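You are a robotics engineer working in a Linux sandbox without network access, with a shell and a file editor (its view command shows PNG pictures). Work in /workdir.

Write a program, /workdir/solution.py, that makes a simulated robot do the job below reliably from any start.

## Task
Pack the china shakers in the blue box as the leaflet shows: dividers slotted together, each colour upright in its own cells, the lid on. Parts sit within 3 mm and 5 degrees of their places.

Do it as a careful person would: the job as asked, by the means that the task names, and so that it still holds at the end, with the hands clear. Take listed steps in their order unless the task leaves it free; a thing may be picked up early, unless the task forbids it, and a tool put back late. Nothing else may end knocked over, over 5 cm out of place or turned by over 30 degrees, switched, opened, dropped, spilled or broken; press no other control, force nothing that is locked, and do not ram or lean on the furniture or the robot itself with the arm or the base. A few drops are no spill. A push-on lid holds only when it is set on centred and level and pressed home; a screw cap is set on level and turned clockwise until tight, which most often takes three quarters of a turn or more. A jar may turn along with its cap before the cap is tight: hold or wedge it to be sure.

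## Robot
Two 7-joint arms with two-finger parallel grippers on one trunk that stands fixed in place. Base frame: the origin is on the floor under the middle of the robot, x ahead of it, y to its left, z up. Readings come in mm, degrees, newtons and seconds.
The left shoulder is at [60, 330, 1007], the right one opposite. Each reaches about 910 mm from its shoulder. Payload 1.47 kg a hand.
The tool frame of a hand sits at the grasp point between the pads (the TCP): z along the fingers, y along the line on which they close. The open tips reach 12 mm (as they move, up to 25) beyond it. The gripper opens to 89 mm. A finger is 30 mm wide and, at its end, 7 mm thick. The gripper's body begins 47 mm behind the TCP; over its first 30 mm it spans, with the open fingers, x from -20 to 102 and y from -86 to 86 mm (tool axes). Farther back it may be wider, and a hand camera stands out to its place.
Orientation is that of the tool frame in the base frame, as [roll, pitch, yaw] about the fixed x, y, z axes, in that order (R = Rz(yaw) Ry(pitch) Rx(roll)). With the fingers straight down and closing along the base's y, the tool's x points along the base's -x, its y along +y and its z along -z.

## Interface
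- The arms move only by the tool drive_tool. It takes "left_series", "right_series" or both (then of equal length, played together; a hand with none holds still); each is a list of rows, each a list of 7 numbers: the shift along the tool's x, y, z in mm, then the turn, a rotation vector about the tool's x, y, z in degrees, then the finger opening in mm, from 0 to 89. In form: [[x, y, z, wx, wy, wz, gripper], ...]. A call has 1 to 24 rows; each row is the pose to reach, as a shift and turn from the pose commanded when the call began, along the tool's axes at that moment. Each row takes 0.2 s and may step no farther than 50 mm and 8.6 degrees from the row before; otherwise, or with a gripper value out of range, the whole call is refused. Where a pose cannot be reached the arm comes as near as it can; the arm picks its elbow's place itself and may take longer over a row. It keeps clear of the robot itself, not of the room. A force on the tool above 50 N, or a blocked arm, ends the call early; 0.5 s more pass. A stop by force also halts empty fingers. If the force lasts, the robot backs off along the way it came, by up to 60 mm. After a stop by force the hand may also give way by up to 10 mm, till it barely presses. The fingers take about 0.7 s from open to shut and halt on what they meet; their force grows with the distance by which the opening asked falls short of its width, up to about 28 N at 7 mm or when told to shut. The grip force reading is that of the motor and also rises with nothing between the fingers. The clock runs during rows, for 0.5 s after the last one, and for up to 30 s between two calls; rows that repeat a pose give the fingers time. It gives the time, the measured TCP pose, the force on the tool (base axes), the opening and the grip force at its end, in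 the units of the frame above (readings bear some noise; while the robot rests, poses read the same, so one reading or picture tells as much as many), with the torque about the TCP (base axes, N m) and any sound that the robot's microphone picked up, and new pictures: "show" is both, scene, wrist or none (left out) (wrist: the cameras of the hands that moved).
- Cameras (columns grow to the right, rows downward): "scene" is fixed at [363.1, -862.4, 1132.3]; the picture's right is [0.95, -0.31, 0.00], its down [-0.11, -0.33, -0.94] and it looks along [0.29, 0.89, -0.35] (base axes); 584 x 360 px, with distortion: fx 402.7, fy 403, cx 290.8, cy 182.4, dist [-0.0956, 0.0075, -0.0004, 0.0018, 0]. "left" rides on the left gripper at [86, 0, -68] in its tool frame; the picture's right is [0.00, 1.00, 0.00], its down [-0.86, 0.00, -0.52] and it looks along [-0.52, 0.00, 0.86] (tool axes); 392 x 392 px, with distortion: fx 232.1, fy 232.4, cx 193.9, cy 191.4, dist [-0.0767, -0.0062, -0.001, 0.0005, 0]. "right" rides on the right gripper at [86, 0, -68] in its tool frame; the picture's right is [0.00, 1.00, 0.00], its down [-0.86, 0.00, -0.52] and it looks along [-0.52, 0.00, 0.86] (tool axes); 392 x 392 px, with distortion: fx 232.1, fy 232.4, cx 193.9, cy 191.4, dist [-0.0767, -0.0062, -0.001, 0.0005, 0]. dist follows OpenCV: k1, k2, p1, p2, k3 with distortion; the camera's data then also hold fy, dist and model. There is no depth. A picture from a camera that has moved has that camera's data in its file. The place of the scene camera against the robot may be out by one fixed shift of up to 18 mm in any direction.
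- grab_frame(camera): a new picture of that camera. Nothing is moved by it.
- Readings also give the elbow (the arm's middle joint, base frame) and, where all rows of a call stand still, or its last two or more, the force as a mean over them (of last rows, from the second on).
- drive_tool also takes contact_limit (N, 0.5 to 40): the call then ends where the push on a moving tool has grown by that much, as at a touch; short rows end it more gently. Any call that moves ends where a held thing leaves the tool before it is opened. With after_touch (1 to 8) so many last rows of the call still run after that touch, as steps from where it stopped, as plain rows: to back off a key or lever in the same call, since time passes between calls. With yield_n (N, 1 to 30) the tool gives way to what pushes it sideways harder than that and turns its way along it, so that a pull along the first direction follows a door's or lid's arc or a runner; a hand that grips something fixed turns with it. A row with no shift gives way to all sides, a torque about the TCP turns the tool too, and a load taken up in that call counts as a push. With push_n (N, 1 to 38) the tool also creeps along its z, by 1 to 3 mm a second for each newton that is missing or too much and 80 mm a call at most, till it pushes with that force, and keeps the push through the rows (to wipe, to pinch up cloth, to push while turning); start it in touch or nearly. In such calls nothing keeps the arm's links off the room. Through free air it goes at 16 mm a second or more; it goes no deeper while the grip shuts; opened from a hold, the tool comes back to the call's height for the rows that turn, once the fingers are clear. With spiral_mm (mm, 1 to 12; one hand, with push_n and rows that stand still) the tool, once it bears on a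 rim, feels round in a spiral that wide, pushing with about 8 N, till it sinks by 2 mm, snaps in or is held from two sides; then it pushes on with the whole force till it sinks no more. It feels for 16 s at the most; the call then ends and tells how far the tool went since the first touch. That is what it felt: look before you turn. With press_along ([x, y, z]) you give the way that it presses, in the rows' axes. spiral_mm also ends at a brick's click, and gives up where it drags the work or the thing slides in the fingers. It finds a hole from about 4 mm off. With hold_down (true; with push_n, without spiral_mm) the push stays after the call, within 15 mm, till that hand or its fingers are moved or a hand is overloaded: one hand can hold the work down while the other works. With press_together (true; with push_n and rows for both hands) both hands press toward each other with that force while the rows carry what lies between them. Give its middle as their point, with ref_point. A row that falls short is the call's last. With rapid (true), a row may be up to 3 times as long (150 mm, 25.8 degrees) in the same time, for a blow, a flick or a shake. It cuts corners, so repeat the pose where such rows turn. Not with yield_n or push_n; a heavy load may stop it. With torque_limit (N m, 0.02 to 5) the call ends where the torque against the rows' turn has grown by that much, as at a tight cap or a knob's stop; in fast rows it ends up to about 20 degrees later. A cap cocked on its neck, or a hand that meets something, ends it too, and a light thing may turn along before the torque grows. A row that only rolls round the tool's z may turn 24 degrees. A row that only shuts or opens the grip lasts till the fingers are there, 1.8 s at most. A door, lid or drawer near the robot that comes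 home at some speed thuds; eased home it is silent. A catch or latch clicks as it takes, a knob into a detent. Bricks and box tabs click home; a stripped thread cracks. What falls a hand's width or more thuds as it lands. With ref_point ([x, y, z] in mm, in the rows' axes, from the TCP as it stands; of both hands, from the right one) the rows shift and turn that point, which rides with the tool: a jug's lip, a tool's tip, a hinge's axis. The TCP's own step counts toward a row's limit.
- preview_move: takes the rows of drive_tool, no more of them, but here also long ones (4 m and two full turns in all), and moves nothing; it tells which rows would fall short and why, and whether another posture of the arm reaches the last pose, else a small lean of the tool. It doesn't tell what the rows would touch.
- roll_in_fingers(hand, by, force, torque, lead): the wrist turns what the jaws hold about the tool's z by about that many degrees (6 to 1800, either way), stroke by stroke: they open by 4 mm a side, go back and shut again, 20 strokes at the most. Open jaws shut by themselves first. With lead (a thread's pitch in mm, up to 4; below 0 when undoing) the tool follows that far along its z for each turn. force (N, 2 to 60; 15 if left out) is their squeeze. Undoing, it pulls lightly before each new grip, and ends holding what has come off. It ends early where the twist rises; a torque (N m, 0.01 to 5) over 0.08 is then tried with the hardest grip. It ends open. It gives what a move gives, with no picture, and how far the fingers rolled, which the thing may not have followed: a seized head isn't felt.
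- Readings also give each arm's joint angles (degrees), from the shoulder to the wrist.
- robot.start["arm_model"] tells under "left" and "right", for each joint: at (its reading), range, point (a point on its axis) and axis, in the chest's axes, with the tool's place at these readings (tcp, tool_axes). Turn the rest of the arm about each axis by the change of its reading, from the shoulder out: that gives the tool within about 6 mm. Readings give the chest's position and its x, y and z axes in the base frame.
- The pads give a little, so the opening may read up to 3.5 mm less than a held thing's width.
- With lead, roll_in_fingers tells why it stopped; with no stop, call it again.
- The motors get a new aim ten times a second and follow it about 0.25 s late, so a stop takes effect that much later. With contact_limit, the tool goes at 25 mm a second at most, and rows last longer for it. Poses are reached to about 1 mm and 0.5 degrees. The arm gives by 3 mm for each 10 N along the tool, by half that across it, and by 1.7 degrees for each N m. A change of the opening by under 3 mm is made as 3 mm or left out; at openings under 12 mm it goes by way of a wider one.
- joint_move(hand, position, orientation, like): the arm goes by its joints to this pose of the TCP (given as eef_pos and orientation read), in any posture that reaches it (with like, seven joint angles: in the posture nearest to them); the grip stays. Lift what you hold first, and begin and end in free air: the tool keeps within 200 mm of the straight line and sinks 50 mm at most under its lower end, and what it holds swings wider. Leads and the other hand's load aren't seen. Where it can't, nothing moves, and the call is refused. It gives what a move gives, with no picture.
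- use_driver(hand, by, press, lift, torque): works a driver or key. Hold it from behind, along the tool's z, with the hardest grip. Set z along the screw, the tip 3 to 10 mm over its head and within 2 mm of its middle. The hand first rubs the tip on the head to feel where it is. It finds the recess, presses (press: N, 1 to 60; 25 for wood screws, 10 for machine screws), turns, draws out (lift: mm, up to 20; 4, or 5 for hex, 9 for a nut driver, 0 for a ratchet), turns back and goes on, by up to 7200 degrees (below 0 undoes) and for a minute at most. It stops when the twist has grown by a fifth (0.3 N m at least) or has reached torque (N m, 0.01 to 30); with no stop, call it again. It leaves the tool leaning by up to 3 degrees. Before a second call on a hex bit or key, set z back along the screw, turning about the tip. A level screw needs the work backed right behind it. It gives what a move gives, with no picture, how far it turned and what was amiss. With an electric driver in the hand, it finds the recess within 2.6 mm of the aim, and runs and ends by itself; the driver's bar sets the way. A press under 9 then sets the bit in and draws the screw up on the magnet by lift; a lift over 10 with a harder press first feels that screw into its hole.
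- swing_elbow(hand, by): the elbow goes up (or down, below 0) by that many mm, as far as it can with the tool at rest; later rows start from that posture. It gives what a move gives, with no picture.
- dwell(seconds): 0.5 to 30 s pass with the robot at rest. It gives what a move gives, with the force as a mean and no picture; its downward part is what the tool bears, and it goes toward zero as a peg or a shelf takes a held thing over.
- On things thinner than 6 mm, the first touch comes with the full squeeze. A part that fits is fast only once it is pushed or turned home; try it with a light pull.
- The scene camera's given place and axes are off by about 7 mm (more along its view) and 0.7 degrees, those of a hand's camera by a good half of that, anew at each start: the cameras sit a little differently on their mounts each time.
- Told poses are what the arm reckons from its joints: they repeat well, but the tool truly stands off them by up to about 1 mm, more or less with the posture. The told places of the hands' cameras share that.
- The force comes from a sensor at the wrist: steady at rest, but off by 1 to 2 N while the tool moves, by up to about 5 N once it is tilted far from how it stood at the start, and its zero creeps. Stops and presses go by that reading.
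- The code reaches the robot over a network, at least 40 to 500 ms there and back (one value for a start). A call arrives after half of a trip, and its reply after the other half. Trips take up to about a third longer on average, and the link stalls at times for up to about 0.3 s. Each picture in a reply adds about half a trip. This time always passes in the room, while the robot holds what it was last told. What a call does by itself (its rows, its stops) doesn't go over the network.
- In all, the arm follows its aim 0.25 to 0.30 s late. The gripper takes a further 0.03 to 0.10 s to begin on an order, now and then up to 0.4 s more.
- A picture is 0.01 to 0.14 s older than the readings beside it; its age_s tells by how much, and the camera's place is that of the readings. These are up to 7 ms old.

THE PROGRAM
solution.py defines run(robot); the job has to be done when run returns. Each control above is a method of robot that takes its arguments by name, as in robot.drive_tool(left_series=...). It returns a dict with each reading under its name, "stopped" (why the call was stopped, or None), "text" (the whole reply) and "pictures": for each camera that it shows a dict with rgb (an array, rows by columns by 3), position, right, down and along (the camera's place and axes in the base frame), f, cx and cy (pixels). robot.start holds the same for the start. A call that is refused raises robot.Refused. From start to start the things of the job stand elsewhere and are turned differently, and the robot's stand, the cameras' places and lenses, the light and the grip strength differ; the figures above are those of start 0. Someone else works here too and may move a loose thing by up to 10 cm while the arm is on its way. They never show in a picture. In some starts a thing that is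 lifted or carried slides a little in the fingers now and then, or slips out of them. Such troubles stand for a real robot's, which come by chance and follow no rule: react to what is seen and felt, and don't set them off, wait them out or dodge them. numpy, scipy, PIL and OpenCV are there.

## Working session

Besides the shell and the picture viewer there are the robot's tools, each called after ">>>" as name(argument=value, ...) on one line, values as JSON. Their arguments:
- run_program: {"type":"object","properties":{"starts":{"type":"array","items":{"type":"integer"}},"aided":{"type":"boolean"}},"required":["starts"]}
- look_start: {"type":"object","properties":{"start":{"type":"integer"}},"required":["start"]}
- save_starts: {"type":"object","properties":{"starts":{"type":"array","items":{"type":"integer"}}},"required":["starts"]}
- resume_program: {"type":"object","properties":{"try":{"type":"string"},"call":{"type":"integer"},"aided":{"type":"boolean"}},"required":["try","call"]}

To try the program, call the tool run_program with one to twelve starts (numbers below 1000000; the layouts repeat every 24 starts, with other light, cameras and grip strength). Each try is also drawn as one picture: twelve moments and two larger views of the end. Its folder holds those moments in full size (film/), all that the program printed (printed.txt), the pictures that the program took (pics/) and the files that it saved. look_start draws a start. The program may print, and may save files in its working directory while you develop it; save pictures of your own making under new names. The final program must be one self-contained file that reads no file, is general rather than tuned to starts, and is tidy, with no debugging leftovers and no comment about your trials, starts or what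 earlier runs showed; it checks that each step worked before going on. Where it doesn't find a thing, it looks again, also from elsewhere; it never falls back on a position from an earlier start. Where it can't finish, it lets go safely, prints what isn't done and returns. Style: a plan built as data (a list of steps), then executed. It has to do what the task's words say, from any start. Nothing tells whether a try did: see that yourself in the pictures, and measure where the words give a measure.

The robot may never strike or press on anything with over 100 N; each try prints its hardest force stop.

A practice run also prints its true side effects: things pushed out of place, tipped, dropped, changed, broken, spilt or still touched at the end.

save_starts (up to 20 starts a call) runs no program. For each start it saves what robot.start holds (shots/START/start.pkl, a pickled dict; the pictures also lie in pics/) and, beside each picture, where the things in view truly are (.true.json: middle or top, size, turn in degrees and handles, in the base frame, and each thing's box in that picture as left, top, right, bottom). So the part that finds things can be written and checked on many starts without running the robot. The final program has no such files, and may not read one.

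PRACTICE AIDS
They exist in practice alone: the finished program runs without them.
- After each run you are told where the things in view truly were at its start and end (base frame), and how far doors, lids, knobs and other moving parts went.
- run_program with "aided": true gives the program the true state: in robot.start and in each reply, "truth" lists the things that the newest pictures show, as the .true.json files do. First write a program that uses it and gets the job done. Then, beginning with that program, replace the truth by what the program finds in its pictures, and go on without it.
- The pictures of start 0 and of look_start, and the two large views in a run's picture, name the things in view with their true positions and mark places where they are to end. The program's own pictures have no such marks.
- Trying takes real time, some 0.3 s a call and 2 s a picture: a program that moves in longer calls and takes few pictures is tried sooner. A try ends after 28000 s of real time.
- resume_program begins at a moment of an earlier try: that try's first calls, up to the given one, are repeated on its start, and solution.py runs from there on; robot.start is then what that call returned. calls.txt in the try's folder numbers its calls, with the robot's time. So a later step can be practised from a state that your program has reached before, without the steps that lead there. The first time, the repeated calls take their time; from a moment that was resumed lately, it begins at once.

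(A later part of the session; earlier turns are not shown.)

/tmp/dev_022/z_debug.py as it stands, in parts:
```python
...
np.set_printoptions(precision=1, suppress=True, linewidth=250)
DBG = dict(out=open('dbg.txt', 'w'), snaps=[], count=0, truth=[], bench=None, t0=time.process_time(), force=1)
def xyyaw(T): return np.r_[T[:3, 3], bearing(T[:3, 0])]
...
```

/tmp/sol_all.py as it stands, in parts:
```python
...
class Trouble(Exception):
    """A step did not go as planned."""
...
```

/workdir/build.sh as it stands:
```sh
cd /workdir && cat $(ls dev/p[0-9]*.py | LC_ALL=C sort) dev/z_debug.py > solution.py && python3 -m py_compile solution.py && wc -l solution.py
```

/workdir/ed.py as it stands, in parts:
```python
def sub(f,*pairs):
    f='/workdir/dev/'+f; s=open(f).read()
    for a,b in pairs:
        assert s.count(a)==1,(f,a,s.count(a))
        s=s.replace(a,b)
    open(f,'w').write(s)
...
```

```bash
cd /workdir; cat dev/p9_moves.py
```

```text
# --------------------------------------------------------------------------
# Choosing grasps and places
# --------------------------------------------------------------------------

# A way to hold a part: the tool's pose in the part's frame, the part's width there, and the opening to come with.
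Grasp = namedtuple('Grasp', 'pose width opening cost')

# How a kind of part is handled: its grasps; the turns that leave it as it is; by how many degrees the fingers may
# be off when they shut, and the point along them about which it then tips; how freely a picture may shift it
# between them; how far over its place it is lined up, and how far of that it goes into the box; the force that
# presses it home; and how near it has to come.
Handling = namedtuple('Handling', 'grasps turns give pivot play hover depth press tolerance')

# A part to be taken by a hand, the way to come at it, and where it is to go.
Move = namedtuple('Move', 'cost hand part grasp approach goal')
Approach = namedtuple('Approach', 'turn give')
NO_MOVE = Move(np.inf, *[None] * 5)


def pinch(point, lean, depth, width, room, cost=0.0):
    """The fingers reach `depth` beyond the point, leaning about the line on which they shut."""
    pose = shift(*point) @ turn(y=lean) @ FINGERS_DOWN @ shift(z=depth - tip_depth(width))
    return Grasp(pose, width, width + 2 * room, cost)


def head_grasps(shape):
    deep = [(lean, 13 - abs(lean) / 6, 0) for lean in range(-24, 25, 6)]
    shallow = [(lean, 8 - abs(lean) / 15, 1.5) for lean in range(-60, 61, 6)]
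    width = 2 * shape.width_at(shape.band)
    return [pinch((0, 0, 56), lean, depth, width, 7, cost) for lean, depth, cost in deep + shallow]


def body_grasps(shape):
    """Across the belly: the fingers reach 11 mm beyond the axis, and stay 9 mm clear of the foot."""
    grasps = []
    for lean, side in itertools.product(range(30, 126, 5), (-1, 1)):
        cos, sin = polar(lean)
        tips = side * (15 * abs(cos) - 11), 0, 9 + 15 * sin + 25 * max(-cos / sin, 0)
        grasps.append(pinch(tips, side * lean, 0, shape.width_at(19) + shape.r.max(), 8))
    return grasps


def end_grasps(shape):
    grasp = pinch((0, 0, 0), 0, 6, shape.height, 7, 3)
    return [grasp._replace(pose=shift(*shape.middle) @ turn(z=90) @ turn(x=side) @ grasp.pose) for side in (-90, 90)]


def divider_grasps(along):
    return [pinch((x, 0, 26), lean, 12 - abs(lean) / 3, 3, 5.5, abs(x - along[0]) / 6)
            for x in along for lean in range(-24, 25, 8)]


def tab_grasps():
    grasps = [pinch((0, 0, LID_TOP + 10), lean, 7 - abs(lean) / 4, 12, 8) for lean in range(-24, 25, 8)]
    return [grasp._replace(pose=turn(z=90) @ grasp.pose) for grasp in grasps]


def wall_grasps():
    """Grasps of the box's collar, each at the middle of a cell."""
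    walls = [(x, 75.5, 0) for x in (-24.5, 24.5, -73.5, 73.5)] + [(y, 99.5, 90) for y in (0, -49, 49)]
    grasps = [(pinch((along, out, RIM - 6), lean, 8 - abs(lean) / 4, 3, 5.5, abs(along) / 30), yaw)
              for along, out, yaw in walls for lean in (-12, 0, 12)]
    return [grasp._replace(pose=turn(z=yaw) @ grasp.pose @ turn(z=side)) for grasp, yaw in grasps for side in HALVES]


ROUND, HALVES = range(0, 360, 15), (0, 180)
HANDLING = {'long divider': Handling(divider_grasps((6, -6)), HALVES, 8, 37, 0.8, 49, RIM - FLOOR, 12, 3.5),
            'short divider': Handling(divider_grasps((0,)), HALVES, 8, 37, 0.8, 49, RIM - FLOOR, 15, 3.5),
            'lid': Handling(tab_grasps(), HALVES, 12, PINCH, 1, 64, RIM - LEDGE, 35, 4),
            'box': Handling(wall_grasps(), HALVES, 0, PINCH, 0, 0, 0, 0, 0),
            **{name: Handling(head_grasps(shape), ROUND, 0, PINCH, 0.05, 49, RIM - FLOOR, 0, 2.3)
               for name, shape in SHAKERS.items()}}


def easiest(bench, hand, poses, costs, gap, skip, lift=0.0, bound=np.inf):
    """The cost and index of the tool pose that is easiest to reach, also `lift` higher, and has most room."""
    poses = np.array(poses)
    costs = costs + np.maximum(hand.strain(poses), hand.strain(raised(poses, lift)))
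    for mishap in bench.mishaps:
        costs = costs + 6 * (np.abs(poses - mishap)[:, :3] < (0.3, 0.3, 0.3, 15)).all((1, 2))
    best = bound, None
    for k in np.argsort(costs)[:60]:
        if costs[k] >= best[0]:
            break
        room = min(bench.clearance(hand.skin(raised(poses[k], height), gap), skip, 8) for height in (0, 12))
        cost = costs[k] + (8 - room) ** 2 / 12 if room > 1 else np.inf
        if cost < best[0]:
            best = cost, k
    return best if best[1] is not None else (np.inf, None)


def pick_pose(hand, part, grasp, approach):
    """The tool's pose for a grasp, turned about the part's z and leant away from the shoulder."""
    return hand.leant(part.pose @ turn(z=approach.turn) @ grasp.pose, approach.give, HANDLING[part.name].pivot)


def best_pick(bench, hand, part, grasp, bound=np.inf):
    """The cost of taking the part so, and the approach with which to do it."""
    handling = HANDLING[part.name]
    options = [Approach(angle, give) for angle in handling.turns for give in range(0, handling.give + 1, 2)]
    poses = [pick_pose(hand, part, grasp, approach) for approach in options]
    skip = [part] + [clips for clips in bench.clips if part.name in DIVIDERS]
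    cost, k = easiest(bench, hand, poses, np.array(options)[:, 1] + grasp.cost, grasp.opening, skip, 0, bound)
    return cost, None if k is None else options[k]


def release_gap(width):
    return max(width + 8, 14)


def best_seat(bench, hand, part, grasp, place, bound=np.inf):
    """The cost of putting the part in its place with this grasp, and its pose there in the box's frame."""
    handling = HANDLING[part.name]
    seats = [place @ turn(z=angle) for angle in handling.turns]
    poses = [bench.box.pose @ seat @ grasp.pose for seat in seats]
    cost, k = easiest(bench, hand, poses, 0.0, release_gap(grasp.width), [part], handling.depth + 3, bound)
    return cost, None if k is None else seats[k]


def packing_move(bench, parts, place):
    """The easiest way to bring one of the parts straight to its place."""
    best = NO_MOVE
    for part, hand in itertools.product(parts, bench.workers):
        extra = part.tilt / 10 + (hand is not bench.active) + norm(part.middle - hand.shoulder) / 50
        extra += bench.exposure(part.middle) / 5 * (part.name in SHAKERS)
        for grasp in sorted(HANDLING[part.name].grasps, key=lambda grasp: grasp.pose[2, 2]):
            put, seat = best_seat(bench, hand, part, grasp, place, best.cost - extra)
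            if seat is not None:
                take, approach = best_pick(bench, hand, part, grasp, best.cost - extra - put)
                if approach is not None:
                    best = Move(extra + put + take, hand, part, grasp, approach, seat)
    return best


def free_spots(bench, part, keep_out, room):
    """Level places with so much room around them, and their costs, which grow near things and the table's edge."""
    spots = GRID[::2, ::2].reshape(-1, 3)
    spots = spots[bench.table.top.depth(spots) > 40 + room / 2]
    inside = bench.board_depth(spots)
    spots[inside > 0, 2] = TABLE + BOARD
    others = [thing for thing in bench.standing + bench.clips + keep_out if thing is not part and thing.name != 'board']
    free = np.min([thing.distance(spots + 12 * UP) for thing in others], axis=0)
    chosen = (np.abs(inside) > 0.7 * room) & (free > room) & (norm((spots - bench.box.middle)[:, :2], axis=1) > 90)
    costs = np.maximum(70 - free, 0) / 15 + bench.exposure(spots) / 15
    return spots[chosen], costs[chosen]


def best_set_down(bench, hand, part, grasp, poses, costs, bound=np.inf):
    """The cost of setting the part down in the easiest of these poses, and that pose."""
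    cost, k = easiest(bench, hand, poses @ grasp.pose, costs, release_gap(grasp.width), [part], 15, bound)
    return cost, None if k is None else poses[k]


def spot_poses(part, spots, costs, tilts):
    """Poses of a shaker resting at the spots, with these tilts and any yaw."""
    ways = [turn(z=yaw) @ turn(y=tilt) @ shift(*-part.shape.middle) for tilt in tilts for yaw in ROUND]
    ways = np.array([raised(way, -apply(way, part.shape.skin(5))[:, 2].min()) for way in ways])
    poses = np.array([shift(*spot) @ ways for spot in spots]).reshape(-1, 4, 4)
    return poses, np.add.outer(costs, np.repeat(np.abs(np.subtract(tilts, tilts[0])) / 3, len(ROUND))).ravel()


def standing_move(bench, part, spots, costs, bound=np.inf):
    """The easiest way to stand a shaker upright at one of the spots."""
    best = NO_MOVE._replace(cost=bound)
    poses, costs = spot_poses(part, spots, costs, (0, -9, 9))
    grasps = HANDLING[part.name].grasps + body_grasps(part.shape) * bool(part.tilt > 25)
    for hand, grasp in itertools.product(bench.workers if len(poses) else (), grasps):
        least = (costs + hand.strain(poses @ grasp.pose)).min()
        take, approach = best_pick(bench, hand, part, grasp, best.cost - least) if least < best.cost else (np.inf, None)
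        if approach is not None:
            put, goal = best_set_down(bench, hand, part, grasp, poses, costs, best.cost - take)
            if goal is not None:
                best = Move(take + put, hand, part, grasp, approach, goal)
    return best


def laying_move(bench, part, keep_out):
    """The easiest way to lay a shaker down elsewhere, so that it can be stood up from there."""
    picks = [(hand, grasp, *best_pick(bench, hand, part, grasp))
             for hand in bench.workers for grasp in body_grasps(part.shape) + end_grasps(part.shape)]
    picks = sorted((pick for pick in picks if pick[2] < np.inf), key=lambda pick: pick[2])
    spots, costs = free_spots(bench, part, keep_out, 45)
    costs = costs + np.abs(norm(spots[:, None] - bench.table.shoulders, axis=2) - 620).min(1) / 30
    best = NO_MOVE
    bench.things.remove(part)
    for k, heading in itertools.product(np.argsort(costs)[:24:2], range(0, 360, 30)):
        lying = part.at(shift(*spots[k]) @ turn(z=heading) @ turn(y=max(part.tilt, 94)) @ shift(*-part.shape.middle))
        lying.pose = raised(lying.pose, spots[k, 2] - lying.skin(5)[:, 2].min())
        goals = np.array([lying.pose @ turn(z=angle) for angle in HALVES])
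        first = NO_MOVE._replace(cost=best.cost - 10)
        for hand, grasp, take, approach in picks:
            put, goal = best_set_down(bench, hand, part, grasp, goals, costs[k], first.cost - take)
            if goal is not None:
                first = Move(take + put, hand, part, grasp, approach, goal)
        if first.hand:
            then = standing_move(bench, lying, spots[k:k + 1], np.zeros(1), best.cost - first.cost)
            best = first._replace(cost=first.cost + then.cost) if then.hand else best
    bench.things.append(part)
    return best


def relay_move(bench, part, keep_out=()):
    """A way to get a shaker upright, at a free spot from where it can be packed."""
    packers = [hand for hand in bench.workers if norm((bench.box.middle - hand.shoulder)[:2]) < 715]
    spots, costs = free_spots(bench, part, list(keep_out), 35)
    reach = np.min([norm((spots - hand.shoulder)[:, :2], axis=1) for hand in packers or bench.workers], axis=0)
    costs = costs + np.maximum(reach - 690, 0) / 15 + norm(spots - part.middle, axis=1) / 150
    move = standing_move(bench, part, spots, costs)
    return move if move.hand or part.tilt < 25 else laying_move(bench, part, list(keep_out))


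def takers(bench, part):
    """Each hand and grasp with which the part can be reached, and the strain of that."""
    handling = HANDLING[part.name]
    options = list(itertools.product(handling.turns, (0, handling.give)))
    return [(hand, grasp.pose, min(hand.strain(hand.leant(part.pose @ turn(z=angle) @ grasp.pose, give))
                                   for angle, give in options))
            for hand in bench.workers for grasp in handling.grasps]


def awkwardness(bench, poses, steps):
    """How hard it is for the arms to do the steps with the box in each of these poses."""
    total = np.zeros(len(poses))
    for _, name, place in steps:
        handling, parts = HANDLING[name], bench.loose(name)
        if name in SHAKERS:
            hand = bench.nearest_hand(np.mean([part.middle for part in bench.loose(*SHAKERS) or [bench.box]], axis=0))
            total += (np.maximum(norm((poses @ place)[:, :2, 3] - hand.shoulder[:2], axis=1) - 740, 0) / 45) ** 3
            continue
        worst = np.zeros(len(poses))
        for part in parts:
            ways = [strain + hand.strain(raised(poses @ place @ turn(z=angle) @ grasp, handling.depth + 3))
                    for hand, grasp, strain in takers(bench, part) if strain < np.inf for angle in handling.turns]
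            worst = np.maximum(worst, np.min(ways or [np.zeros(len(poses))], axis=0))
        total += worst
    return total


def box_way(bench, steps, stuck):
    """The poses by which to slide the box to a better place, or clear of stuck shakers, and the shakers in the way."""
    box = bench.box
    changes = np.array(list(itertools.product(range(-160, 161, 16), range(-160, 161, 16), range(-48, 49, 12))))

    def moved(change):
        return shift(*change[:2]) @ box.pose @ turn(z=change[2])

    def gaps(pose):
        to_edge = bench.table.top.depth(apply(pose, feet)).min() + 10
        return np.array([box.at(pose).distance(points).min() for points in skins] + [to_edge])

    poses = np.array([moved(change) for change in changes])
    costs = awkwardness(bench, poses, steps)
    for shaker in stuck:
        costs += 2 * np.maximum(45 - BOX.distance((inv(poses) @ np.r_[shaker.middle, 1])[:, :3]), 0)
    costs += 4 * changes.any(1) + norm(changes[:, :2], axis=1) / 16 + np.abs(changes[:, 2]) / 12
    others = [thing for thing in bench.standing if thing is not box and thing not in bench.contents()]
    skins = [points[points[:, 2] < points[:, 2].min() + RIM] for points in (thing.skin(10) for thing in others)]
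    feet = corners(BOX.low.min(0), BOX.high.max(0))
    movable = [thing for thing in others if thing.name in SHAKERS and thing not in stuck]
    needed = np.array([10 if thing in movable else -3 for thing in others] + [0])
    needed = np.maximum(needed, np.minimum(gaps(box.pose) - 1, 8))
    best = np.inf, [], []
    for k in np.argsort(costs)[:1500]:
        if costs[k] >= best[0]:
            break
        if not changes[k].any():
            return [], []
        blocked = np.zeros(len(needed), bool)
        for part in (1, 0.5, 0.75, 0.25, 0):
            blocked |= gaps(moved(part * changes[k])) < needed
            in_way = [thing for thing, hit in zip(others, blocked) if hit]
            cost = costs[k] + sum(2 + 3 * (thing.tilt < 25) if thing in movable else np.inf for thing in in_way)
            if blocked[-1] or cost >= best[0]:
                break
        else:
            count = int(np.abs(changes[k]).max() / 3)
            best = cost, [moved(changes[k] * part) for part in np.linspace(0, 1, count + 1)], in_way
    return best[1:]


def sliding_move(bench, way):
    """The easiest way to take the box by its collar and lead it along the way."""
    best, along = NO_MOVE, [bench.box] + bench.contents()
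    for hand, grasp in itertools.product(bench.workers, HANDLING['box'].grasps):
        take, approach = best_pick(bench, hand, bench.box, grasp, best.cost)
        if approach is not None:
            poses = np.array(way) @ turn(z=approach.turn) @ grasp.pose
            cost = take + hand.strain(poses).max() + (hand is not bench.active)
            if cost < best.cost and all(bench.clearance(hand.skin(pose, 3), along) > 2 for pose in poses[::5]):
                best = Move(cost, hand, bench.box, grasp, approach, way[-1])
    return best
```

```bash
cd /workdir; cat dev/p9x_job.py
```

```text
# --------------------------------------------------------------------------
# Handling the parts
# --------------------------------------------------------------------------

def ease(hand, goal, step, force):
    """Go gently to a pose; tells whether something was touched on the way."""
    stopped = hand.drive(hand.route([goal], step), contact_limit=force)
    if stopped or apart(hand.pose, goal)[0] > 1.3: LOG('ease', stopped and stopped[11:].replace('the force on the tool', 'F')[:40], (hand.pose[:3, 3] - goal[:3, 3]), round(apart(hand.pose, goal)[1], 1), 'F', hand.force, 'gap', hand.gap)
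    return bool(stopped)


def holds(hand):
    return hand.gap > 1.5


def expect(bench, part, views, least=0.35):
    """Check that the part is where it is thought to be, as far as the pictures show that place."""
    share, count = support(part, views, bench.standing)
    LOG('see', part.name, part.middle, round(part.tilt), round(share, 2), count, TRUTH(part), view=views[-1] if views else None)
    if share < least and count > 25:
        raise Trouble(f'the {part.name} is not where it should be')


def inspect(bench, hand, part):
    """Measure a part closely from several sides, and the box too if the part is in it."""
    views = bench.look_at(hand, part.middle, (-90, 0, 90), 180 + part.shape.radius)
    if views and part.name != 'lid' and bench.in_box(part):
        bench.measure_box(views)
    locate(part, LOOSE, views, bench.standing, (6, 4, 2))
    bench.refine(part, views)
    expect(bench, part, views, 0.45)


def glance(bench, hand, shaker):
    """Measure an upright shaker by one picture."""
    views = [hand.look()]
    if bench.in_box(shaker):
        bench.measure_box(views)
    locate(shaker, AT_REST, views, bench.standing)
    expect(bench, shaker, views)
    return views


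def check_grip(hand, knocked=False):
    """Take a picture, and find from it how the load has slid or swung between the fingers."""
    view, part = hand.look(), hand.load
    if not holds(hand):
        raise Trouble(f'the {part.name} has slipped from the fingers')
    play, first = HANDLING[part.name].play, hand.pose @ hand.first_grip
    across, pinch_point = hand.pose[:3, 1], apply(hand.pose, PINCH * UP)
    along = unit(np.cross(across, UP))
    axes = np.array([along, across, np.cross(along, across)]).T
    options = []
    for slide, swing in itertools.product(range(0, 16, 3), np.arange(-3, 4) * (5 if part.name in SHAKERS else 2.5)):
        guess = part.at(about(pinch_point, turn(*swing * across)) @ drawn_up(first, -slide))
        freedom = doubt((play, 0.4, 1.5), (play / 2, play, play / 2), axes, pinch_point - guess.middle)
        fit({guess: freedom}, [view], (), (6, 3, 2))
        distance, angle = norm(guess.middle - part.middle), abs(turn_of(guess.pose @ inv(part.pose)) @ across)
        unlikely = 0.006 * distance + (0.005 if knocked else 0.02) * angle
        options.append((support(guess, [view])[0] - unlikely, guess.pose))
    merit, pose = max(options, key=lambda option: option[0])
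    if merit > 0.35:
        part.pose, hand.grip = pose, inv(hand.pose) @ pose
    change = hand.grip @ inv(hand.first_grip)  # dbg
    LOG('grip', part.name, apply(change, PINCH * UP) - PINCH * UP, turn_of(change), round(merit, 2), TRUTH(part), view=view)
    return view


def clasp(bench, move):
    """Come down on a part, watching it, and shut the fingers; gives the part's pose between them."""
    hand, part, grasp = move.hand, move.part, move.grasp
    views = []

    def tool(height):
        return hand.eased(raised(pick_pose(hand, part, grasp, move.approach), height), HANDLING[part.name].pivot)

    def watch():
        if part.name in SHAKERS and part.tilt < 7 and not views:
            return views.extend(glance(bench, hand, part))
        views.append(hand.look())
        if part is bench.box:
            bench.measure_box(views[-1:])
        else:
            fit({part: MEASURED}, views, bench.standing, (3, 2))
        expect(bench, part, views[-1:])

    LOG('clasp', hand.side, part.name, part.middle, round(part.tilt), 'lean', lean_of(tool(0)), 'spin', round(hand.spin(tool(0))), 'cost', round(move.cost, 1), hand.reply['t'])
    bench.use(hand)
    hand.order = grasp.opening
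    bench.travel(hand, tool(60))
    for height, step in ((30, 6), (0, 4)):
        watch()
        if ease(hand, tool(height), step, 5):
            bench.mishaps.append(tool(0))
            raise Trouble(f'something is in the way over the {part.name}')
    watch()
    if apart(hand.pose, tool(0))[0] > 1.5:
        ease(hand, tool(0), 2, 5)
    error = inv(hand.pose) @ part.pose @ turn(z=move.approach.turn) @ grasp.pose
    hand.open_to(0)
    LOG('shut', hand.gap, round(grasp.width, 1), error[:3, 3], turn_of(error), 'F', hand.force)
    if not holds(hand) or abs(hand.gap - grasp.width) > 6:
        hand.open_to(grasp.opening)
        bench.mishaps.append(tool(0))
        raise Trouble(f'the fingers did not shut on the {part.name} as they should')
    return shift(error[0, 3], 0, error[2, 3]) @ turn(y=turn_of(error)[1]) @ inv(grasp.pose)


def take(bench, move):
    """Lift a part; tells whether it came along.  If it slips at once, it is left where it was."""
    hand, part = move.hand, move.part
    hand.grip = hand.first_grip = clasp(bench, move)
    start, width = hand.pose, hand.gap
    hand.load, hand.origin, part.packed = part, start @ hand.grip, None
    stopped = hand.drive(hand.route([hand.eased(drawn_up(start, 14))], 3.5))
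    if not stopped and holds(hand):
        check_grip(hand)
        if hand.gap > width - 2.5 and apart(hand.grip, hand.first_grip)[0] < 8:
            low = bench.inland(hand) if part.name in SHAKERS else hand.pose
            LOG('inland', hand.pose[:2, 3], low[:2, 3])
            hand.move(low, bench.aloft(hand, low), step=14)
            return True
    LOG('SLIP', stopped, hand.gap)
    if holds(hand):
        ease(hand, start, 1.5, 3)
    let_go(hand, move.grasp.opening)
    part.pose = hand.origin
    return False


def let_go(hand, gap=None):
    """Open the fingers and draw them up clear of the part."""
    if hand.load:
        hand.load.pose = hand.pose @ hand.grip
    hand.open_to(gap or release_gap(hand.gap))
    hand.load = None
    hand.move(hand.eased(raised(hand.pose, 20)), hand.eased(raised(hand.pose, 50)), step=10)


def set_down(bench, hand, goal):
    """Set the load down by touch, in about this pose; tells whether it found a footing there."""
    def tool(height):
        return hand.eased(drawn_up(goal @ inv(hand.grip), height))

    bench.travel(hand, tool(40))
    check_grip(hand)
    touched = ease(hand, tool(18), 5, 4) or ease(hand, tool(-14), 1.5, 3)
    if not holds(hand):
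        raise Trouble(f'the {hand.load.name} has slipped from the fingers')
    if not touched or (hand.pose @ hand.grip)[2, 3] > goal[2, 3] + (22 if hand.load.name in SHAKERS else 9):
        return False
    let_go(hand)
    return True


def relay(bench, part, keep_out=()):
    """Move a shaker to where it is easier to take, upright if it can be; tells whether there is a way."""
    if part.tilt > 7:
        inspect(bench, bench.nearest_hand(part.middle), part)
    move = relay_move(bench, part, keep_out)
    LOG('relay', part.name, move.hand and (move.goal[:3, 3], round(angle_between(move.goal[:3, 2], UP))))
    if move.hand and take(bench, move):
        if not set_down(bench, move.hand, move.goal):
            bench.mishaps.append(move.goal @ move.grasp.pose)
            raise Trouble(f'the {part.name} shaker found no footing')
        if part.tilt < 25:
            part.pose = shift(*part.pose[:2, 3], TABLE + BOARD * (bench.board_depth(part.middle) > 0))
            glance(bench, move.hand, part)
    return bool(move.hand)


def slide_box(bench, way):
    """Lead the box over the table by its collar."""
    move = sliding_move(bench, way)
    if not move.hand:
        raise Trouble('the box cannot be taken by its collar')
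    hand = move.hand
    clasp(bench, move)
    tool = inv(bench.box.pose) @ hand.pose
    start = hand.pose
    hand.drive(hand.way(start, way[0] @ tool, 3) + [pose @ tool for pose in way[1:] + way[-1:]], contact_limit=15)
    LOG('slid', hand.reply['stopped'], hand.force, xyyaw(way[0]), xyyaw(way[-1]))
    bench.place_box(shift(z=start[2, 3] - hand.pose[2, 3]) @ hand.pose @ inv(tool))
    let_go(hand)
    bench.find_box(hand)


def prepare(bench, steps):
    """Stand up the shakers that might fall or are in the way, and slide the box to where the arms work well."""
    stuck, moved, slides = [], [], 0
    for _ in range(4 * len(SHAKERS)):
        way, in_way = box_way(bench, steps, stuck)
        LOG('box_way', xyyaw(bench.box.pose), way and xyyaw(way[-1]), [thing.name for thing in in_way])
        shakers = [part for part in bench.loose(*SHAKERS)
                   if (part in in_way or bench.unsteady(part)) and part not in stuck]
        if shakers:
            part = min(shakers, key=lambda part: (part.tilt > 7, part.tilt > 50, bench.table.top.depth(part.middle)))
            moved.append(part)
            if moved.count(part) > 4 or not relay(bench, part, [bench.box.at(pose) for pose in way[::6] + way[-1:]]):
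                stuck.append(part)
        elif way and slides < 3:
            slide_box(bench, way)
            stuck, slides = [], slides + 1
        else:
            return


def line_up(bench, hand, seat):
    """Bring the load over its seat, till a picture shows it there; tells whether nothing came in between."""
    height = HANDLING[hand.load.name].hover
    for _ in range(4):
        goal = raised(bench.box.pose @ seat, height) @ inv(hand.grip)
        touched = ease(hand, hand.eased(goal), 5, 4)
        if not bench.measure_box([check_grip(hand, touched)]) or touched:
            return False
        miss = inv(raised(bench.box.pose @ seat, height)) @ hand.load.pose
        LOG('miss', miss[:3, 3], turn_of(miss), PLACE(hand.load))
        if norm(miss[:2, 3]) < 0.7 and norm(turn_of(miss)) < 1:
            break
    return True


def lower(bench, hand, seat):
    """Let the load down into its seat, and press it home; tells whether it got there."""
    handling = HANDLING[hand.load.name]
    start = hand.pose
    height = (inv(bench.box.pose @ seat) @ start @ hand.grip)[2, 3]

    def down_to(level, step, force):
        ease(hand, raised(start, level - height), step, force)
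        return height + hand.pose[2, 3] - start[2, 3]

    if down_to(handling.depth - 10, 1.2, 4) > handling.depth - 6:
        return False
    left = down_to(6, 3, 6)
    if left < 8:
        left = down_to(-10, 1.2, 3)
    LOG('touched', round(left, 2))
    if handling.press and left < 14:
        left = down_to(-4 - handling.press, 1.5, handling.press)
        LOG('pressed', round(left, 2), hand.force, hand.reply[hand.side + '_wrist_torque'])
    return left < 6


def misfit(bench, part, place):
    """How far a part is from a place in the box: 1 is as far as it may be."""
    seat = part.at(bench.box.pose @ place)
    turned = min(apart(seat.pose @ turn(z=angle), part.pose)[1] for angle in HALVES)
    error = (part.middle - seat.middle) / (HANDLING[part.name].tolerance, HANDLING[part.name].tolerance, 3)
    return max(norm(error), (part.tilt if part.name in SHAKERS else turned) / 3)


def insert(bench, hand, place):
    """Bring the load to its place in the box and leave it there."""
    part, knocked = hand.load, False
    for offset in ((0, 0), (0, 0), (1.5, 0), (-1.5, 0), (0, 1.5), (0, -1.5), (3, 0), (-3, 0)):
        _, seat = best_seat(bench, hand, part, Grasp(inv(hand.grip), hand.gap, 0, 0), place)
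        if seat is None:
            raise Trouble(f'the {part.name} cannot be brought to its place as it is held')
        seat = seat @ shift(*offset)
        hover = bench.aloft(hand, bench.box.pose @ seat @ inv(hand.grip))
        LOG('insert', part.name, offset, 'lean', lean_of(hover), 'spin', round(hand.spin(hover)), 'slack', round(hand.slack(hover)))
        bench.travel(hand, hover)
        if not bench.measure_box([check_grip(hand, knocked)]):
            bench.find_box(hand)
        elif line_up(bench, hand, seat) and lower(bench, hand, seat):
            let_go(hand)
            part.pose = bench.box.pose @ seat
            (glance if part.name in SHAKERS else inspect)(bench, hand, part)
            miss = inv(bench.box.pose @ seat) @ part.pose  # dbg
            LOG('PLACED', part.name, miss[:3, 3], turn_of(miss), round(misfit(bench, part, place), 1), PLACE(part), hand.reply['t'])
            return
        else:
            knocked = True
    raise Trouble(f'the {part.name} does not go into its place')


def fetch(bench, steps):
    """Get the part for the first of the steps into a hand, and give that hand."""
    _, name, place = steps[0]
    for _ in range(6):
        parts = [part for part in bench.loose(name) if bench.in_box(part)] or bench.loose(name)
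        if not parts:
            raise Trouble(f'no {name} is to be seen')
        move = packing_move(bench, parts, place)
        if name in SHAKERS and (not move.hand or move.part.tilt > 7):
            if any(relay(bench, part) for part in sorted(parts, key=lambda part: part.tilt)):
                continue
            move = packing_move(bench, parts, place)
            if not move.hand:
                raise Trouble(f'no {name} shaker can be got at')
        if not move.hand:
            prepare(bench, steps)
            continue
        if name not in SHAKERS:
            inspect(bench, move.hand, move.part)
            move = packing_move(bench, [move.part], place)
        if move.hand and take(bench, move):
            return move.hand
    raise Trouble(f'no {name} can be brought to its place')


def put_back(bench, hand):
    """Free a hand: a shaker is stood at a free spot, anything else goes back to where it was taken."""
    part = hand.load
    goals = [hand.origin @ shift(y=aside) for aside in (0, 0.8, -0.8, 1.8, -1.8)]
    if part.name in SHAKERS:
        poses, costs = spot_poses(part, *free_spots(bench, part, [], 35), (0, -9, 9, 95, -95))
        _, goal = best_set_down(bench, hand, part, Grasp(inv(hand.grip), hand.gap, 0, 0), poses, costs)
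        goals = goals[:1] if goal is None else [goal, goals[0]]
    if not any(set_down(bench, hand, goal) for goal in goals):
        let_go(hand)


def recover(bench):
    """Get clear of whatever went wrong, with empty hands."""
    hand = bench.active
    if hand:
        hand.open_to(hand.order)
        if hand.load and not holds(hand):
            bench.things.remove(hand.load)
            hand.load = None
        hand.drive(hand.route([bench.aloft(hand, hand.pose)], 12))
        if hand.load:
            put_back(bench, hand)


def check_shakers(bench):
    """Look into the box from all sides; tells whether each shaker still stands in its place."""
    hand = bench.nearest_hand(bench.box.middle)
    views = bench.look_at(hand, bench.box.middle, (-90, 0, 90), 250)
    if not (views and bench.measure_box(views)):
        raise Trouble('the box is no longer where it was')
    for part in bench.all(*SHAKERS):
        step, part.packed = part.packed, None
        locate(part, AT_REST, views, bench.standing)
        expect(bench, part, views)
        LOG('check', part.name, round(misfit(bench, part, step.place), 2), PLACE(part))
        if misfit(bench, part, step.place) < 1.2:
            part.packed = step
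    return not bench.loose(*SHAKERS)


# --------------------------------------------------------------------------
# The job
# --------------------------------------------------------------------------

# A step of the leaflet, the part that it adds, and that part's place in the box.
Step = namedtuple('Step', 'number part place')

ROWS = (('red', 'red', 'yellow', 'yellow'),
        ('blue', 'blue', 'green', 'green'),
        ('white', 'white', 'black', 'black'))
PLAN = [*(Step(2, 'long divider', shift(0, y * PITCH, FLOOR)) for y in (0.5, -0.5)),
        *(Step(3, 'short divider', shift(x * PITCH, 0, FLOOR) @ turn(z=90)) for x in (-1, 0, 1)),
        *(Step(4 + row, colour, shift((column - 1.5) * PITCH, (1 - row) * PITCH, FLOOR))
          for row, colours in enumerate(ROWS) for column, colour in enumerate(colours)),
        Step(7, 'lid', shift(z=LEDGE))]
MAX_ROUNDS, MAX_FAILURES = 70, 6


def turn_to_come(bench, step):
    """The leaflet's order; within a step, parts far from the table's edge go first and so clear a way for the rest."""
    ranks = [-1 if bench.in_box(part) else bench.exposure(part.middle) for part in bench.loose(step.part)]
    return step.number, min(ranks, default=np.inf)


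def steps_left(bench):
    """Tick off the steps whose part is in its place, and give the others in their order."""
    def open_steps():
        return [step for step in PLAN if not any(thing.packed is step for thing in bench.things)]

    for step in open_steps():
        for part in bench.loose(step.part):
            if misfit(bench, part, step.place) < 1:
                part.packed = step
                break
    return sorted(open_steps(), key=lambda step: turn_to_come(bench, step))


def do_next_step(bench, steps):
    step = steps[0]
    if len(steps) == len(PLAN):
        prepare(bench, steps)
    if step.part != 'lid' or any(map(bench.in_box, bench.all('lid'))) or check_shakers(bench):
        insert(bench, fetch(bench, steps), step.place)
    if step.part == 'lid' and DBG.pop('force', 0): raise Trouble('forced')  # dbg


def get_ready(bench):
    for hand in sorted(bench.hands, key=lambda hand: abs(hand.pose[1, 3])):
        hand.order = 0.0
        hand.repose(hand.rest)
        hand.open_to(0)


def start_over(bench, begun):
    recover(bench)
    bench.take_stock(begun)


def stand_clear(bench):
    recover(bench)
    bench.use(None)


def run(robot):
    """Work through the plan.  After any trouble the hands get clear and everything is found anew."""
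    def attempt(action, *arguments):
        try:
            action(bench, *arguments)
        except (Trouble, robot.Refused) as trouble:
            LOG('TROUBLE', trouble)
            print(f'Setback: {trouble}.')
            failures[len(steps)] += 1
            return False
        return True

    bench, steps, begun, failures, sure = Bench(robot), PLAN, [], Counter(), False
    attempt(get_ready)
    for _ in range(MAX_ROUNDS):
        sure = sure or attempt(start_over, begun)
        if sure:
            steps = steps_left(bench)
        if not steps or failures[len(steps)] > MAX_FAILURES:
            break
        if sure:
            begun = steps[:1]
            sure = attempt(do_next_step, steps)
    if not attempt(stand_clear):
        attempt(stand_clear)
    print('Not done: ' + ', '.join(step.part for step in steps) if steps else 'The box is packed and closed.')
```

```bash
cd /workdir; python3 - <<'E'
from ed import sub
sub('p9x_job.py',("    if step.part == 'lid' and DBG.pop('force', 0): raise Trouble('forced')  # dbg\n",""))
sub('z_debug.py',(", force=1",""))
E
sh build.sh; cat lib.py; cat /tmp/s3.py /tmp/s1.py /tmp/b6.py /tmp/g1.py; cat rep.sh
```

```text
2258 solution.py
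import pickle,glob,types,sys,time,cv2,numpy as np
from v import sheet
np.set_printoptions(precision=2,suppress=True,linewidth=200)
src=''.join(open(f).read() for f in sorted(glob.glob('/workdir/dev/p[0-9]*.py')))
open('/tmp/sol_all.py','w').write(src)
def LOG(*a,**k): pass
def TRUTH(p): return ""
PLACE=TRUTH
exec(compile(src,'/tmp/sol_all.py','exec'),globals())
class Fake:
    def __init__(s,start): s.start=start
def load(run,start=None):
    L=pickle.load(open(f'/workdir/runs/{run}/log.pkl','rb'))
    st=L[0][2] if L[0][0]=='start' else pickle.load(open(f'/workdir/shots/{run.split("start")[1]}/start.pkl','rb'))
    sp=bare_spots(st['pictures']['scene']); H={s:Hand(Fake(st),s,Balance(sp)) for s in ('left','right')}
    V={}
    for k,s in enumerate(H): V[-1-k]=View(H[s],st['pictures'][s]); V[-1-k].name='start'
    for i,(n,h,r,l) in enumerate(L):
        if h is None: continue
        H[h].read(l); V[i]=View(H[h],r['pictures'][h]); V[i].name=n; V[i].truth=r.get('truth')
    return H,V,L
def bgr(v): return np.ascontiguousarray(v.rgb[...,::-1]).astype(np.uint8)
def truths(L):
    T={}
    for n,h,r,l in L:
        if n=='lift': break
        for t in r.get('truth') or []:
            c=np.array(t['centre']); k=T.setdefault(t['name'],[])
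            if all(norm(c-np.array(u['centre']))>12 for u in k): k.append(t)
    return T
class Plot:
    def __init__(s,xr,yr,step=(.2,.2),n=700):
        s.xr,s.yr,s.n=xr,yr,n; s.im=np.full((n,n,3),255,np.uint8)
        for x in np.arange(np.ceil(xr[0]/step[0])*step[0],xr[1],step[0]):
            u=int(s.uv(x,0)[0]); s.im[:,u]=215; cv2.putText(s.im,f'{x:.3g}' if abs(x)>1e-6 else '0',(u+1,n-4),0,.35,(0,0,0))
        for y in np.arange(np.ceil(yr[0]/step[1])*step[1],yr[1],step[1]):
            u=int(s.uv(0,y)[1]); s.im[min(u,n-1)]=215; cv2.putText(s.im,f'{y:.3g}' if abs(y)>1e-6 else '0',(1,u-2),0,.35,(0,0,0))
    def uv(s,x,y): return (x-s.xr[0])/(s.xr[1]-s.xr[0])*s.n,(s.yr[1]-y)/(s.yr[1]-s.yr[0])*s.n
    def dots(s,x,y,c,r=1):
        for u,v in zip(*s.uv(np.array(x),np.array(y))): cv2.circle(s.im,(int(u),int(v)),r,c,-1)
COL={'red':(0,0,255),'yellow':(0,200,220),'blue':(255,0,0),'green':(0,170,0),'white':(255,0,255),'black':(0,0,0),'cream':(220,220,0),'card':(20,70,140),'navy':(120,40,0),'wood':(100,170,255),'tab':(80,0,140),'table':(150,150,150)}
def tonemap(v):
    o=np.zeros((392,392,3))+60.
    for k in ('table','wood','card','tab','white','cream','black','navy','red','yellow','blue','green'):
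        v.tone(k,np.zeros((1,2))); t=v.tones[k][...,None]/255; o=o*(1-t)+t*np.array(COL[k])
    return o.astype(np.uint8)
def draw(v,things,sc=3,others=(),im=None):
    a=cv2.resize(bgr(v),None,fx=sc,fy=sc,interpolation=cv2.INTER_CUBIC) if im is None else im
    for t in things:
        f=trace(t,v,others,2)
        if f:
            uv=v.project(apply(t.pose,f.points)); w=misses(f,1.8)[1]
            for p,x in zip(uv,w): cv2.circle(a,tuple(((p+.5)*sc*16-8).astype(int)),10 if sc<2.5 else 18,(0,255,0) if x>.3 else (0,0,255) if x<.1 else (0,255,255),-1,cv2.LINE_AA,4)
    return a
def crop(v,things,pt,r,size=400,others=(),dots=True):
    c=v.project(np.array(pt,float)); rp=r*232/max(apply(inv(v.pose),pt)[2],30); sc=size/(2*rp)
    M=np.array([[sc,0,size/2-sc*c[0]],[0,sc,size/2-sc*c[1]]]); a=cv2.warpAffine(bgr(v),M,(size,size),flags=cv2.INTER_CUBIC)
    for t in things if dots else ():
        f=trace(t,v,others,2)
        if f:
            uv=v.project(apply(t.pose,f.points)); w=misses(f,1.8)[1]
            for p,x in zip(uv@M[:,:2].T+M[:,2],w): cv2.circle(a,tuple((p*16).astype(int)),18,(0,255,0) if x>.3 else (0,0,255) if x<.1 else (0,255,255),-1,cv2.LINE_AA,4)
    return a
def xyyaw(T): return np.r_[T[:3,3],bearing(T[:3,0])]
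from scipy.spatial import cKDTree
def measure(make,params,jobs,free=None,rounds=(3,2,2,2),sig=3.0):
    """jobs: list of (freedom dict, views, hands, others, things using make)"""
    free=free or list(params)
    for reach in rounds:
        sh=make(**params); dsh=[make(**{**params,k:params[k]+0.01}) for k in free]
        N=np.eye(len(free))/sig**2; b=np.zeros(len(free)); res=[]
        for freedom,views,hands,others,using in jobs:
            for t in using: t.shape=sh
            fit(freedom,views,others,(reach,),hands)
            movers=list(freedom)+list(hands); n=6*len(movers); P=len(free)
            A=np.zeros((n+P,n+P)); A[:n,:n]=np.diag(np.concatenate([freedom.get(m,MOUNT_DOUBT) for m in movers])**-2.); g=np.zeros(n+P)
            for t in using:
                for v in views:
                    f=trace(t,v,others,reach)
                    if not f: continue
                    w_,wt=misses(f,reach*.5); wt=wt*min(1,np.sqrt(40/len(wt))); lo,lc=levers(f); J=np.zeros((len(wt),n+P))
                    i=movers.index(t); J[:,6*i:6*i+6]=lo
                    if v.hand in movers: i=movers.index(v.hand); J[:,6*i:6*i+6]=lc
                    eye=apply(inv(t.pose),v.eye)
                    for k,s2 in enumerate(dsh):
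                        pts=s2.edges[:,0] if isinstance(s2,Blocks) else s2.outline(eye).points
                        d,ix=cKDTree(pts).query(f.points); J[:,n+k]=np.where(d<.1,((pts[ix]-f.points)*lo[:,:3]).sum(1)/0.01,0)
                    A+=J.T@(J*wt[:,None]); g+=J.T@(w_*wt); res.append(w_[wt>.05])
            K=A[n:,:n]@inv(A[:n,:n]); N+=A[n:,n:]-K@A[:n,n:]; b+=g[n:]-K@g[:n]
        d=np.linalg.solve(N,b)
        for k,x in zip(free,d): params[k]=float(params[k]+x)
    print({k:round(v,2) for k,v in params.items()},'sd',np.sqrt(np.diag(inv(N))),'rms',np.concatenate(res).std())
    return params
def fixes(H): return ' '.join(f'{h.side[0]}{np.r_[h.fix[:3,3],turn_of(h.fix)]}' for h in H.values())
def rv(v,T,o,ex,ey,xr,yr,sc,grid=10,gam=1):
    xs=np.arange(xr[0],xr[1],1/sc);ys=np.arange(yr[1],yr[0],-1/sc);X,Y=np.meshgrid(xs,ys)
    uv=v.project(apply(T,np.array(o)+X[...,None]*np.array(ex)+Y[...,None]*np.array(ey))).astype(np.float32)
    im=cv2.remap((255*(bgr(v)/255)**gam).astype(np.uint8),uv,None,cv2.INTER_CUBIC); o=im.copy()
    for x in range(int(np.ceil(xr[0]/grid))*grid,int(xr[1]),grid): u=int(round((x-xr[0])*sc)); o[:,u]=(0,255,255); cv2.putText(im,str(x),(u,10),0,.33,(0,255,255))
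    for y in range(int(np.floor(yr[1]/grid))*grid,int(yr[0]),-grid): u=int(round((yr[1]-y)*sc)); o[u]=(0,255,255); cv2.putText(im,str(y),(0,u),0,.33,(0,255,255))
    return cv2.addWeighted(im,.8,o,.2,0)
FR=(20,20,1,.1,.1,10)
def calib(run):
    H,V,L=load(run); T=truths(L); t=T['blue shaker box'][0]; ref=shift(*t['centre'][:2],740)@turn(z=t['yaw'])
    for h in H.values():
        box=Thing('box',BOX,ref); vs=[v for v in V.values() if v.hand is h and v.name!='lift' and (norm(v.eye-box.middle)<420 or v.name=='start')]
        fit({box:FR},vs,reaches=(12,8,5,3,2),hands=[h])
        if len(vs)>3:
            for v in V.values():
                if v.hand is h: v.told=shift(*ref[:3,3]-box.pose[:3,3])@v.told
    return H,V,L,T,Thing('box',BOX,ref)
def cal(run):
    import os
    f=f'/tmp/cal_{run}.pkl'
    if not os.path.exists(f):
        H,V,L,T,box=calib(run); pickle.dump(({s:h.fix for s,h in H.items()},{i:v.told for i,v in V.items()},box.pose),open(f,'wb'))
    H,V,L=load(run); fx,told,bp=pickle.load(open(f,'rb'))
    for s in H: H[s].fix=fx[s]
    for i in V: V[i].told=told[i]
    return H,V,L,truths(L),Thing('box',bp)
RUNS=[f'010_start{n}' for n in range(24,36)]
def survey(V): return [v for v in V.values() if v.name in('survey','box','start')]

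def bench_of(run):
    H,V,L,T,box=cal(run); b=Bench(Fake(L[0][2])); b.hands=list(H.values()); b.views=survey(V); b.table=Table(b.hands,b.hands[0].balance.spots)
    for v in b.views: b.table.add(v)
    return b,T
def tr(T,name):
    return [t for k in T if k.startswith(name) and 'box' not in k for t in T[k]]
def stocked(run):
    b,T=bench_of(run); b.things=[Thing(n,p) for n,p in pickle.load(open(f'/tmp/things_{run}.pkl','rb'))]
    return b,T
def planview(b,extra=(),size=520):
    P=Plot((-560,760),(300,1000),(100,100),size); P.uv=lambda y,x:((760-y)/1320*size*1.6,(1000-x)/1320*size*1.6)
    P.im=np.full((int(size*1.6*700/1320),int(size*1.6),3),255,np.uint8)
    g=GRID[b.table.top.depth(GRID)>0]; P.dots(g[:,1],g[:,0],(215,215,215),3)
    for t in sorted(b.things,key=lambda t:t.name!='board'):
        s=t.skin(6); P.dots(s[:,1],s[:,0],COL.get(t.name,{'board':(150,200,255),'box':(200,100,0),'lid':(100,50,0)}.get(t.name,(60,90,140))),1)
    for t in extra: s=t.skin(12); P.dots(s[:,1],s[:,0],(255,0,255),0)
    return P.im
import json
def pics_of(run): return [f for f in sorted(glob.glob(f'/workdir/runs/{run}/pics/*.json'),key=lambda f:int(f.split('/')[-1].split('_')[0])) if 'true' not in f and '/000_' not in f]
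def picture(f):
    d=json.load(open(f)); d['rgb']=cv2.imread(f.replace('.json','.png'))[...,::-1].copy(); return d
class FH(Hand):
    def __init__(s,side,pic,fix,offset,gap,shade):
        s.side,s.lens,s.fix,s.offset,s.gap,s.balance=side,Lens(pic),fix,offset,gap,Balance(GRID[0,:0]); s.balance.votes=[np.array(shade)]
_S={}
def snap(run,k):
    if run not in _S: _S[run]=pickle.load(open(f'/workdir/runs/{run}/snaps.pkl','rb')),pics_of(run)
    s=_S[run][0][k]; p=picture(_S[run][1][s['pic']-1])
    v=View(FH(s['side'],p,s['fix'],s['offset'],s['gap'],s['shade']),p); v.label=s['label']; v.truth=s['truth']
    things=[]
    for n,pose,packed,held in s['things']:
        t=Thing(n,pose); t.packed=packed; t.held=held; things.append(t)
    return v,things
def show(run,ks,sc=1.3,cols=3,out='v/a.png',names=None):
    ims=[]
    for k in ks:
        v,th=snap(run,k); a=draw(v,[t for t in th if t.name not in('board','leaflet') and (names is None or t.name in names)],sc,th); cv2.putText(a,f'{k} {v.label}'[:30],(3,14),0,.5,(0,255,255)); ims.append(a)
    sheet(ims,out,cols,1)
def replay(run,n,fixes=None):
    """A bench with the first n pictures of a run (fingers shut), without moving."""
    k=int(run.split('start')[1])%24
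    st=pickle.load(open(f'/workdir/shots/{k}/start.pkl','rb'))
    st=dict(st); st['pictures']={s:picture(f'/workdir/runs/{run}/pics/000_{s}.json') for s in ('left','right','scene')}
    b=Bench(Fake(st))
    for f in pics_of(run)[:n]:
        h=b.hands['right' in f.split('/')[-1]]; h.gap=0.0
        b.views.append(View(h,picture(f))); b.table.add(b.views[-1])
    for h,x in zip(b.hands,fixes or ()):
        h.offset=np.array(x[:3],float); h.fix=shift(*x[3:6])@turn(*x[6:])
    return b

def bench_at(run,k,n=20):
    b=replay(run,n); s=pickle.load(open(f'/workdir/runs/{run}/snaps.pkl','rb'))[k]
    for name,pose,packed,held in s['things']:
        t=Thing(name,pose); t.packed=packed; b.things.append(t)
    for t in b.all('board'): b.table.bears(t)
    b.workers=b.hands if int(run.split('start')[1])%24!=2 else b.hands[:1]
    return b

def hue_gap(a, b): return norm((a - b)[..., 1:] * (1, 0.6), axis=-1)
def restock(run,k,lo,hi):
    """Bench with the pictures lo..hi (1-based, as in snaps) and the calibration of snap k."""
    b=replay(run,0); b.views=[]; b.table.renew()
    S=pickle.load(open(f'/workdir/runs/{run}/snaps.pkl','rb'))
    for h in b.hands:
        s=next((s for s in S if s['side']==h.side),None)
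        if s: h.fix,h.offset=s['fix'],s['offset']
    for f in pics_of(run)[lo-1:hi]:
        h=b.hands['right' in f.split('/')[-1]]; h.gap=0.0
        b.views.append(View(h,picture(f))); b.table.add(b.views[-1])
    b.workers=b.hands
    return b
import sys,re; sys.path.insert(0,'/workdir')
import lib
from lib import *
for run in sys.argv[1:]:
    txt=open(f'/workdir/runs/{run}/dbg.txt').read()
    m=re.search(r'^stock (\d+) (\d+) (\{.*\})',txt,re.M); n=int(m.group(2))-2
    c=re.search(r'^calib \[.*?\] \[(.*?)\] \[(.*?)\]',txt,re.M); fx=[[float(x) for x in g.split()] for g in c.groups()]
    b=replay(run,n,fx); b.workers=b.hands; b.find_large_things()
    orig=b.confirm; out=[]
    def conf(guesses,*a):
        gs=[g for g in guesses if g.name=='black']; before=list(b.standing)
        orig(guesses,*a)
        for g in gs:
            vs=b.views_of(g)
            if vs:
                s,c=support(g,vs,before); s*=c/(c+20)*min(1,filling(g,vs,before)/.7); keep=b.things; b.things=list(before); s*=b.rests(g)*(not b.overlaps(g)); b.things=keep
                out.append((round(float(s),2),'T' if g in b.things else 'flip' if any(norm(g.middle-t.middle)<25 for t in b.all('black')) else 'other' if any(norm(g.middle-t.middle)<30 for t in b.all(*SHAKERS)) else 'FALSE'))
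    b.confirm=conf; b.find_parts([])
    print(run,{k:b.missing(k) for k in COUNTS if b.missing(k)},[s for s,k in out if k=='T'],{kk:max([s for s,k in out if k==kk] or [0]) for kk in ('other','FALSE')},flush=True)
import sys,re; sys.path.insert(0,'/workdir')
import lib
from lib import *
for run in sys.argv[1:]:
    txt=open(f'/workdir/runs/{run}/dbg.txt').read()
    m=re.search(r'^stock (\d+) (\d+) (\{.*\})',txt,re.M); n=int(m.group(2))-2
    c=re.search(r'^calib \[.*?\] \[(.*?)\] \[(.*?)\]',txt,re.M); fx=[[float(x) for x in g.split()] for g in c.groups()]
    b=replay(run,n,fx); b.workers=b.hands; b.find_large_things(); b.find_parts([])
    S=pickle.load(open(f'/workdir/runs/{run}/snaps.pkl','rb'))[0]
    old=[Thing(n_,p) for n_,p,_,_ in S['things'] if n_=='black']
    print(run,m.group(3),{k:b.missing(k) for k in COUNTS if b.missing(k)},[(round(min(norm(t.middle-o.middle) for o in old),1),round(t.tilt),round(support(t,b.views_of(t),b.things)[0],2),round(filling(t,b.views_of(t),b.things),2)) for t in b.all('black')],[(t.name,round(t.tilt),round(min(norm(t.middle-Thing(n_,p).middle) for n_,p,_,_ in S['things'] if n_==t.name),1)) for t in b.all(*SHAKERS) if t.tilt>7 and t.name!='black'],flush=True)
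import sys; sys.path.insert(0,'/workdir')
import lib
from lib import *
name=sys.argv[1]
jobs=[]
for run in ['021_start61','021_start28','021_start29','021_start30','021_start31','021_start32','021_start34']:
    S=pickle.load(open(f'/workdir/runs/{run}/snaps.pkl','rb'))
    L=open(f'/workdir/runs/{run}/dbg.txt').read().split('\n'); first=0
    for a,b in zip(L,L[1:]):
        if a.startswith('#') and b.startswith('PLACED '+name):
            first+=1
            if first>2: break
            k=int(a.split()[0][1:]); v,th=snap(run,k)
            t=min([t for t in th if t.name==name],key=lambda t:norm(t.middle[:2]-v.tool[:2,3]))
            jobs.append((v,t,th,run,k))
def test(shape,label,ims=None):
    R=[]
    for v,t,th,run,k in jobs:
        box=[o for o in th if o.name=='box'][0]; p=apply(inv(box.pose),t.middle); cell=np.r_[(np.round(p[0]/49-.5)+.5)*49,np.round(p[1]/49)*49,4]
        g=Thing(name,box.pose@shift(*cell),shape); others=[o for o in th if o is not t]
        locate(g,AT_REST,[v],others); e=apply(inv(box.pose),g.middle)-cell-shape.middle
        R.append([*e,support(g,[v],others)[0]])
        if ims is not None: ims.append(crop(v,[g],g.middle+20*UP,32,360,others))
    R=np.array(R); print(label,np.hypot(R[:,0],R[:,1]),R[:,3].mean())
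test(SHAKERS[name],'now')
import sys; sys.path.insert(0,'/workdir')
import lib
from lib import *
name='black'
class H: pass
for run in ['021_start61','021_start28','021_start29','021_start30','021_start31','021_start32','021_start34']:
    S=pickle.load(open(f'/workdir/runs/{run}/snaps.pkl','rb')); L={int(l.split()[0][1:]):l for l in open(f'/workdir/runs/{run}/dbg.txt') if l.startswith('#')}
    last=None; out=[]
    for k,s in enumerate(S):
        if s['label']!='grip '+name: continue
        v,th=snap(run,k); t=[t for t in th if t.held][0]
        h=H(); h.pose=v.tool; h.gap=v.gap; h.look=lambda:v; h.load=t
        if S[k-1]['label'].startswith('see'): h.first_grip=first=grip=inv(v.tool)@t.pose; out.append('|')
        h.first_grip=first; h.grip=grip; t.pose=v.tool@grip
        check_grip(h); grip=h.grip; ch=grip@inv(first); p=apply(ch,PINCH*UP)-PINCH*UP
        out.append(f'{p[1]:.1f},{p[2]:.1f},{turn_of(ch)[1]:.0f}({support(t,[v])[0]:.2f} was {L[k].split()[-1]})')
    print(run,' '.join(out))
#!/bin/sh
# usage: rep.sh RUNNUMBER  -> short report per start
for d in runs/$1_start*; do echo "== $d"; grep -h "TROUBLE\|SLIP\|SOUND\|^relay\|^slid\|Traceback\|^stock.*{'" $d/dbg.txt | sed 's/array//g; s/the commanded pose is now the measured one//' | cut -c1-150 | uniq -c | sed 's/^ *1 //'; python3 - $d <<'P'
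import re,sys,numpy as np
L=[l for l in open(sys.argv[1]+'/dbg.txt') if l.startswith('PLACED')]
m=[float(re.search(r'\] (\d+\.\d) ',l).group(1)) for l in L]
t=[np.hypot(*map(float,re.search(r'TRUE\[(.*?)\]',l).group(1).split()[:2])) for l in L if 'TRUE' in l]
n=sum(l.startswith('insert') for l in open(sys.argv[1]+'/dbg.txt'))
print(f'placed {len(L)} inserts {n} worst misfit {max(m or [0])} worst true {max(t or [0]):.1f}')
P
done
```

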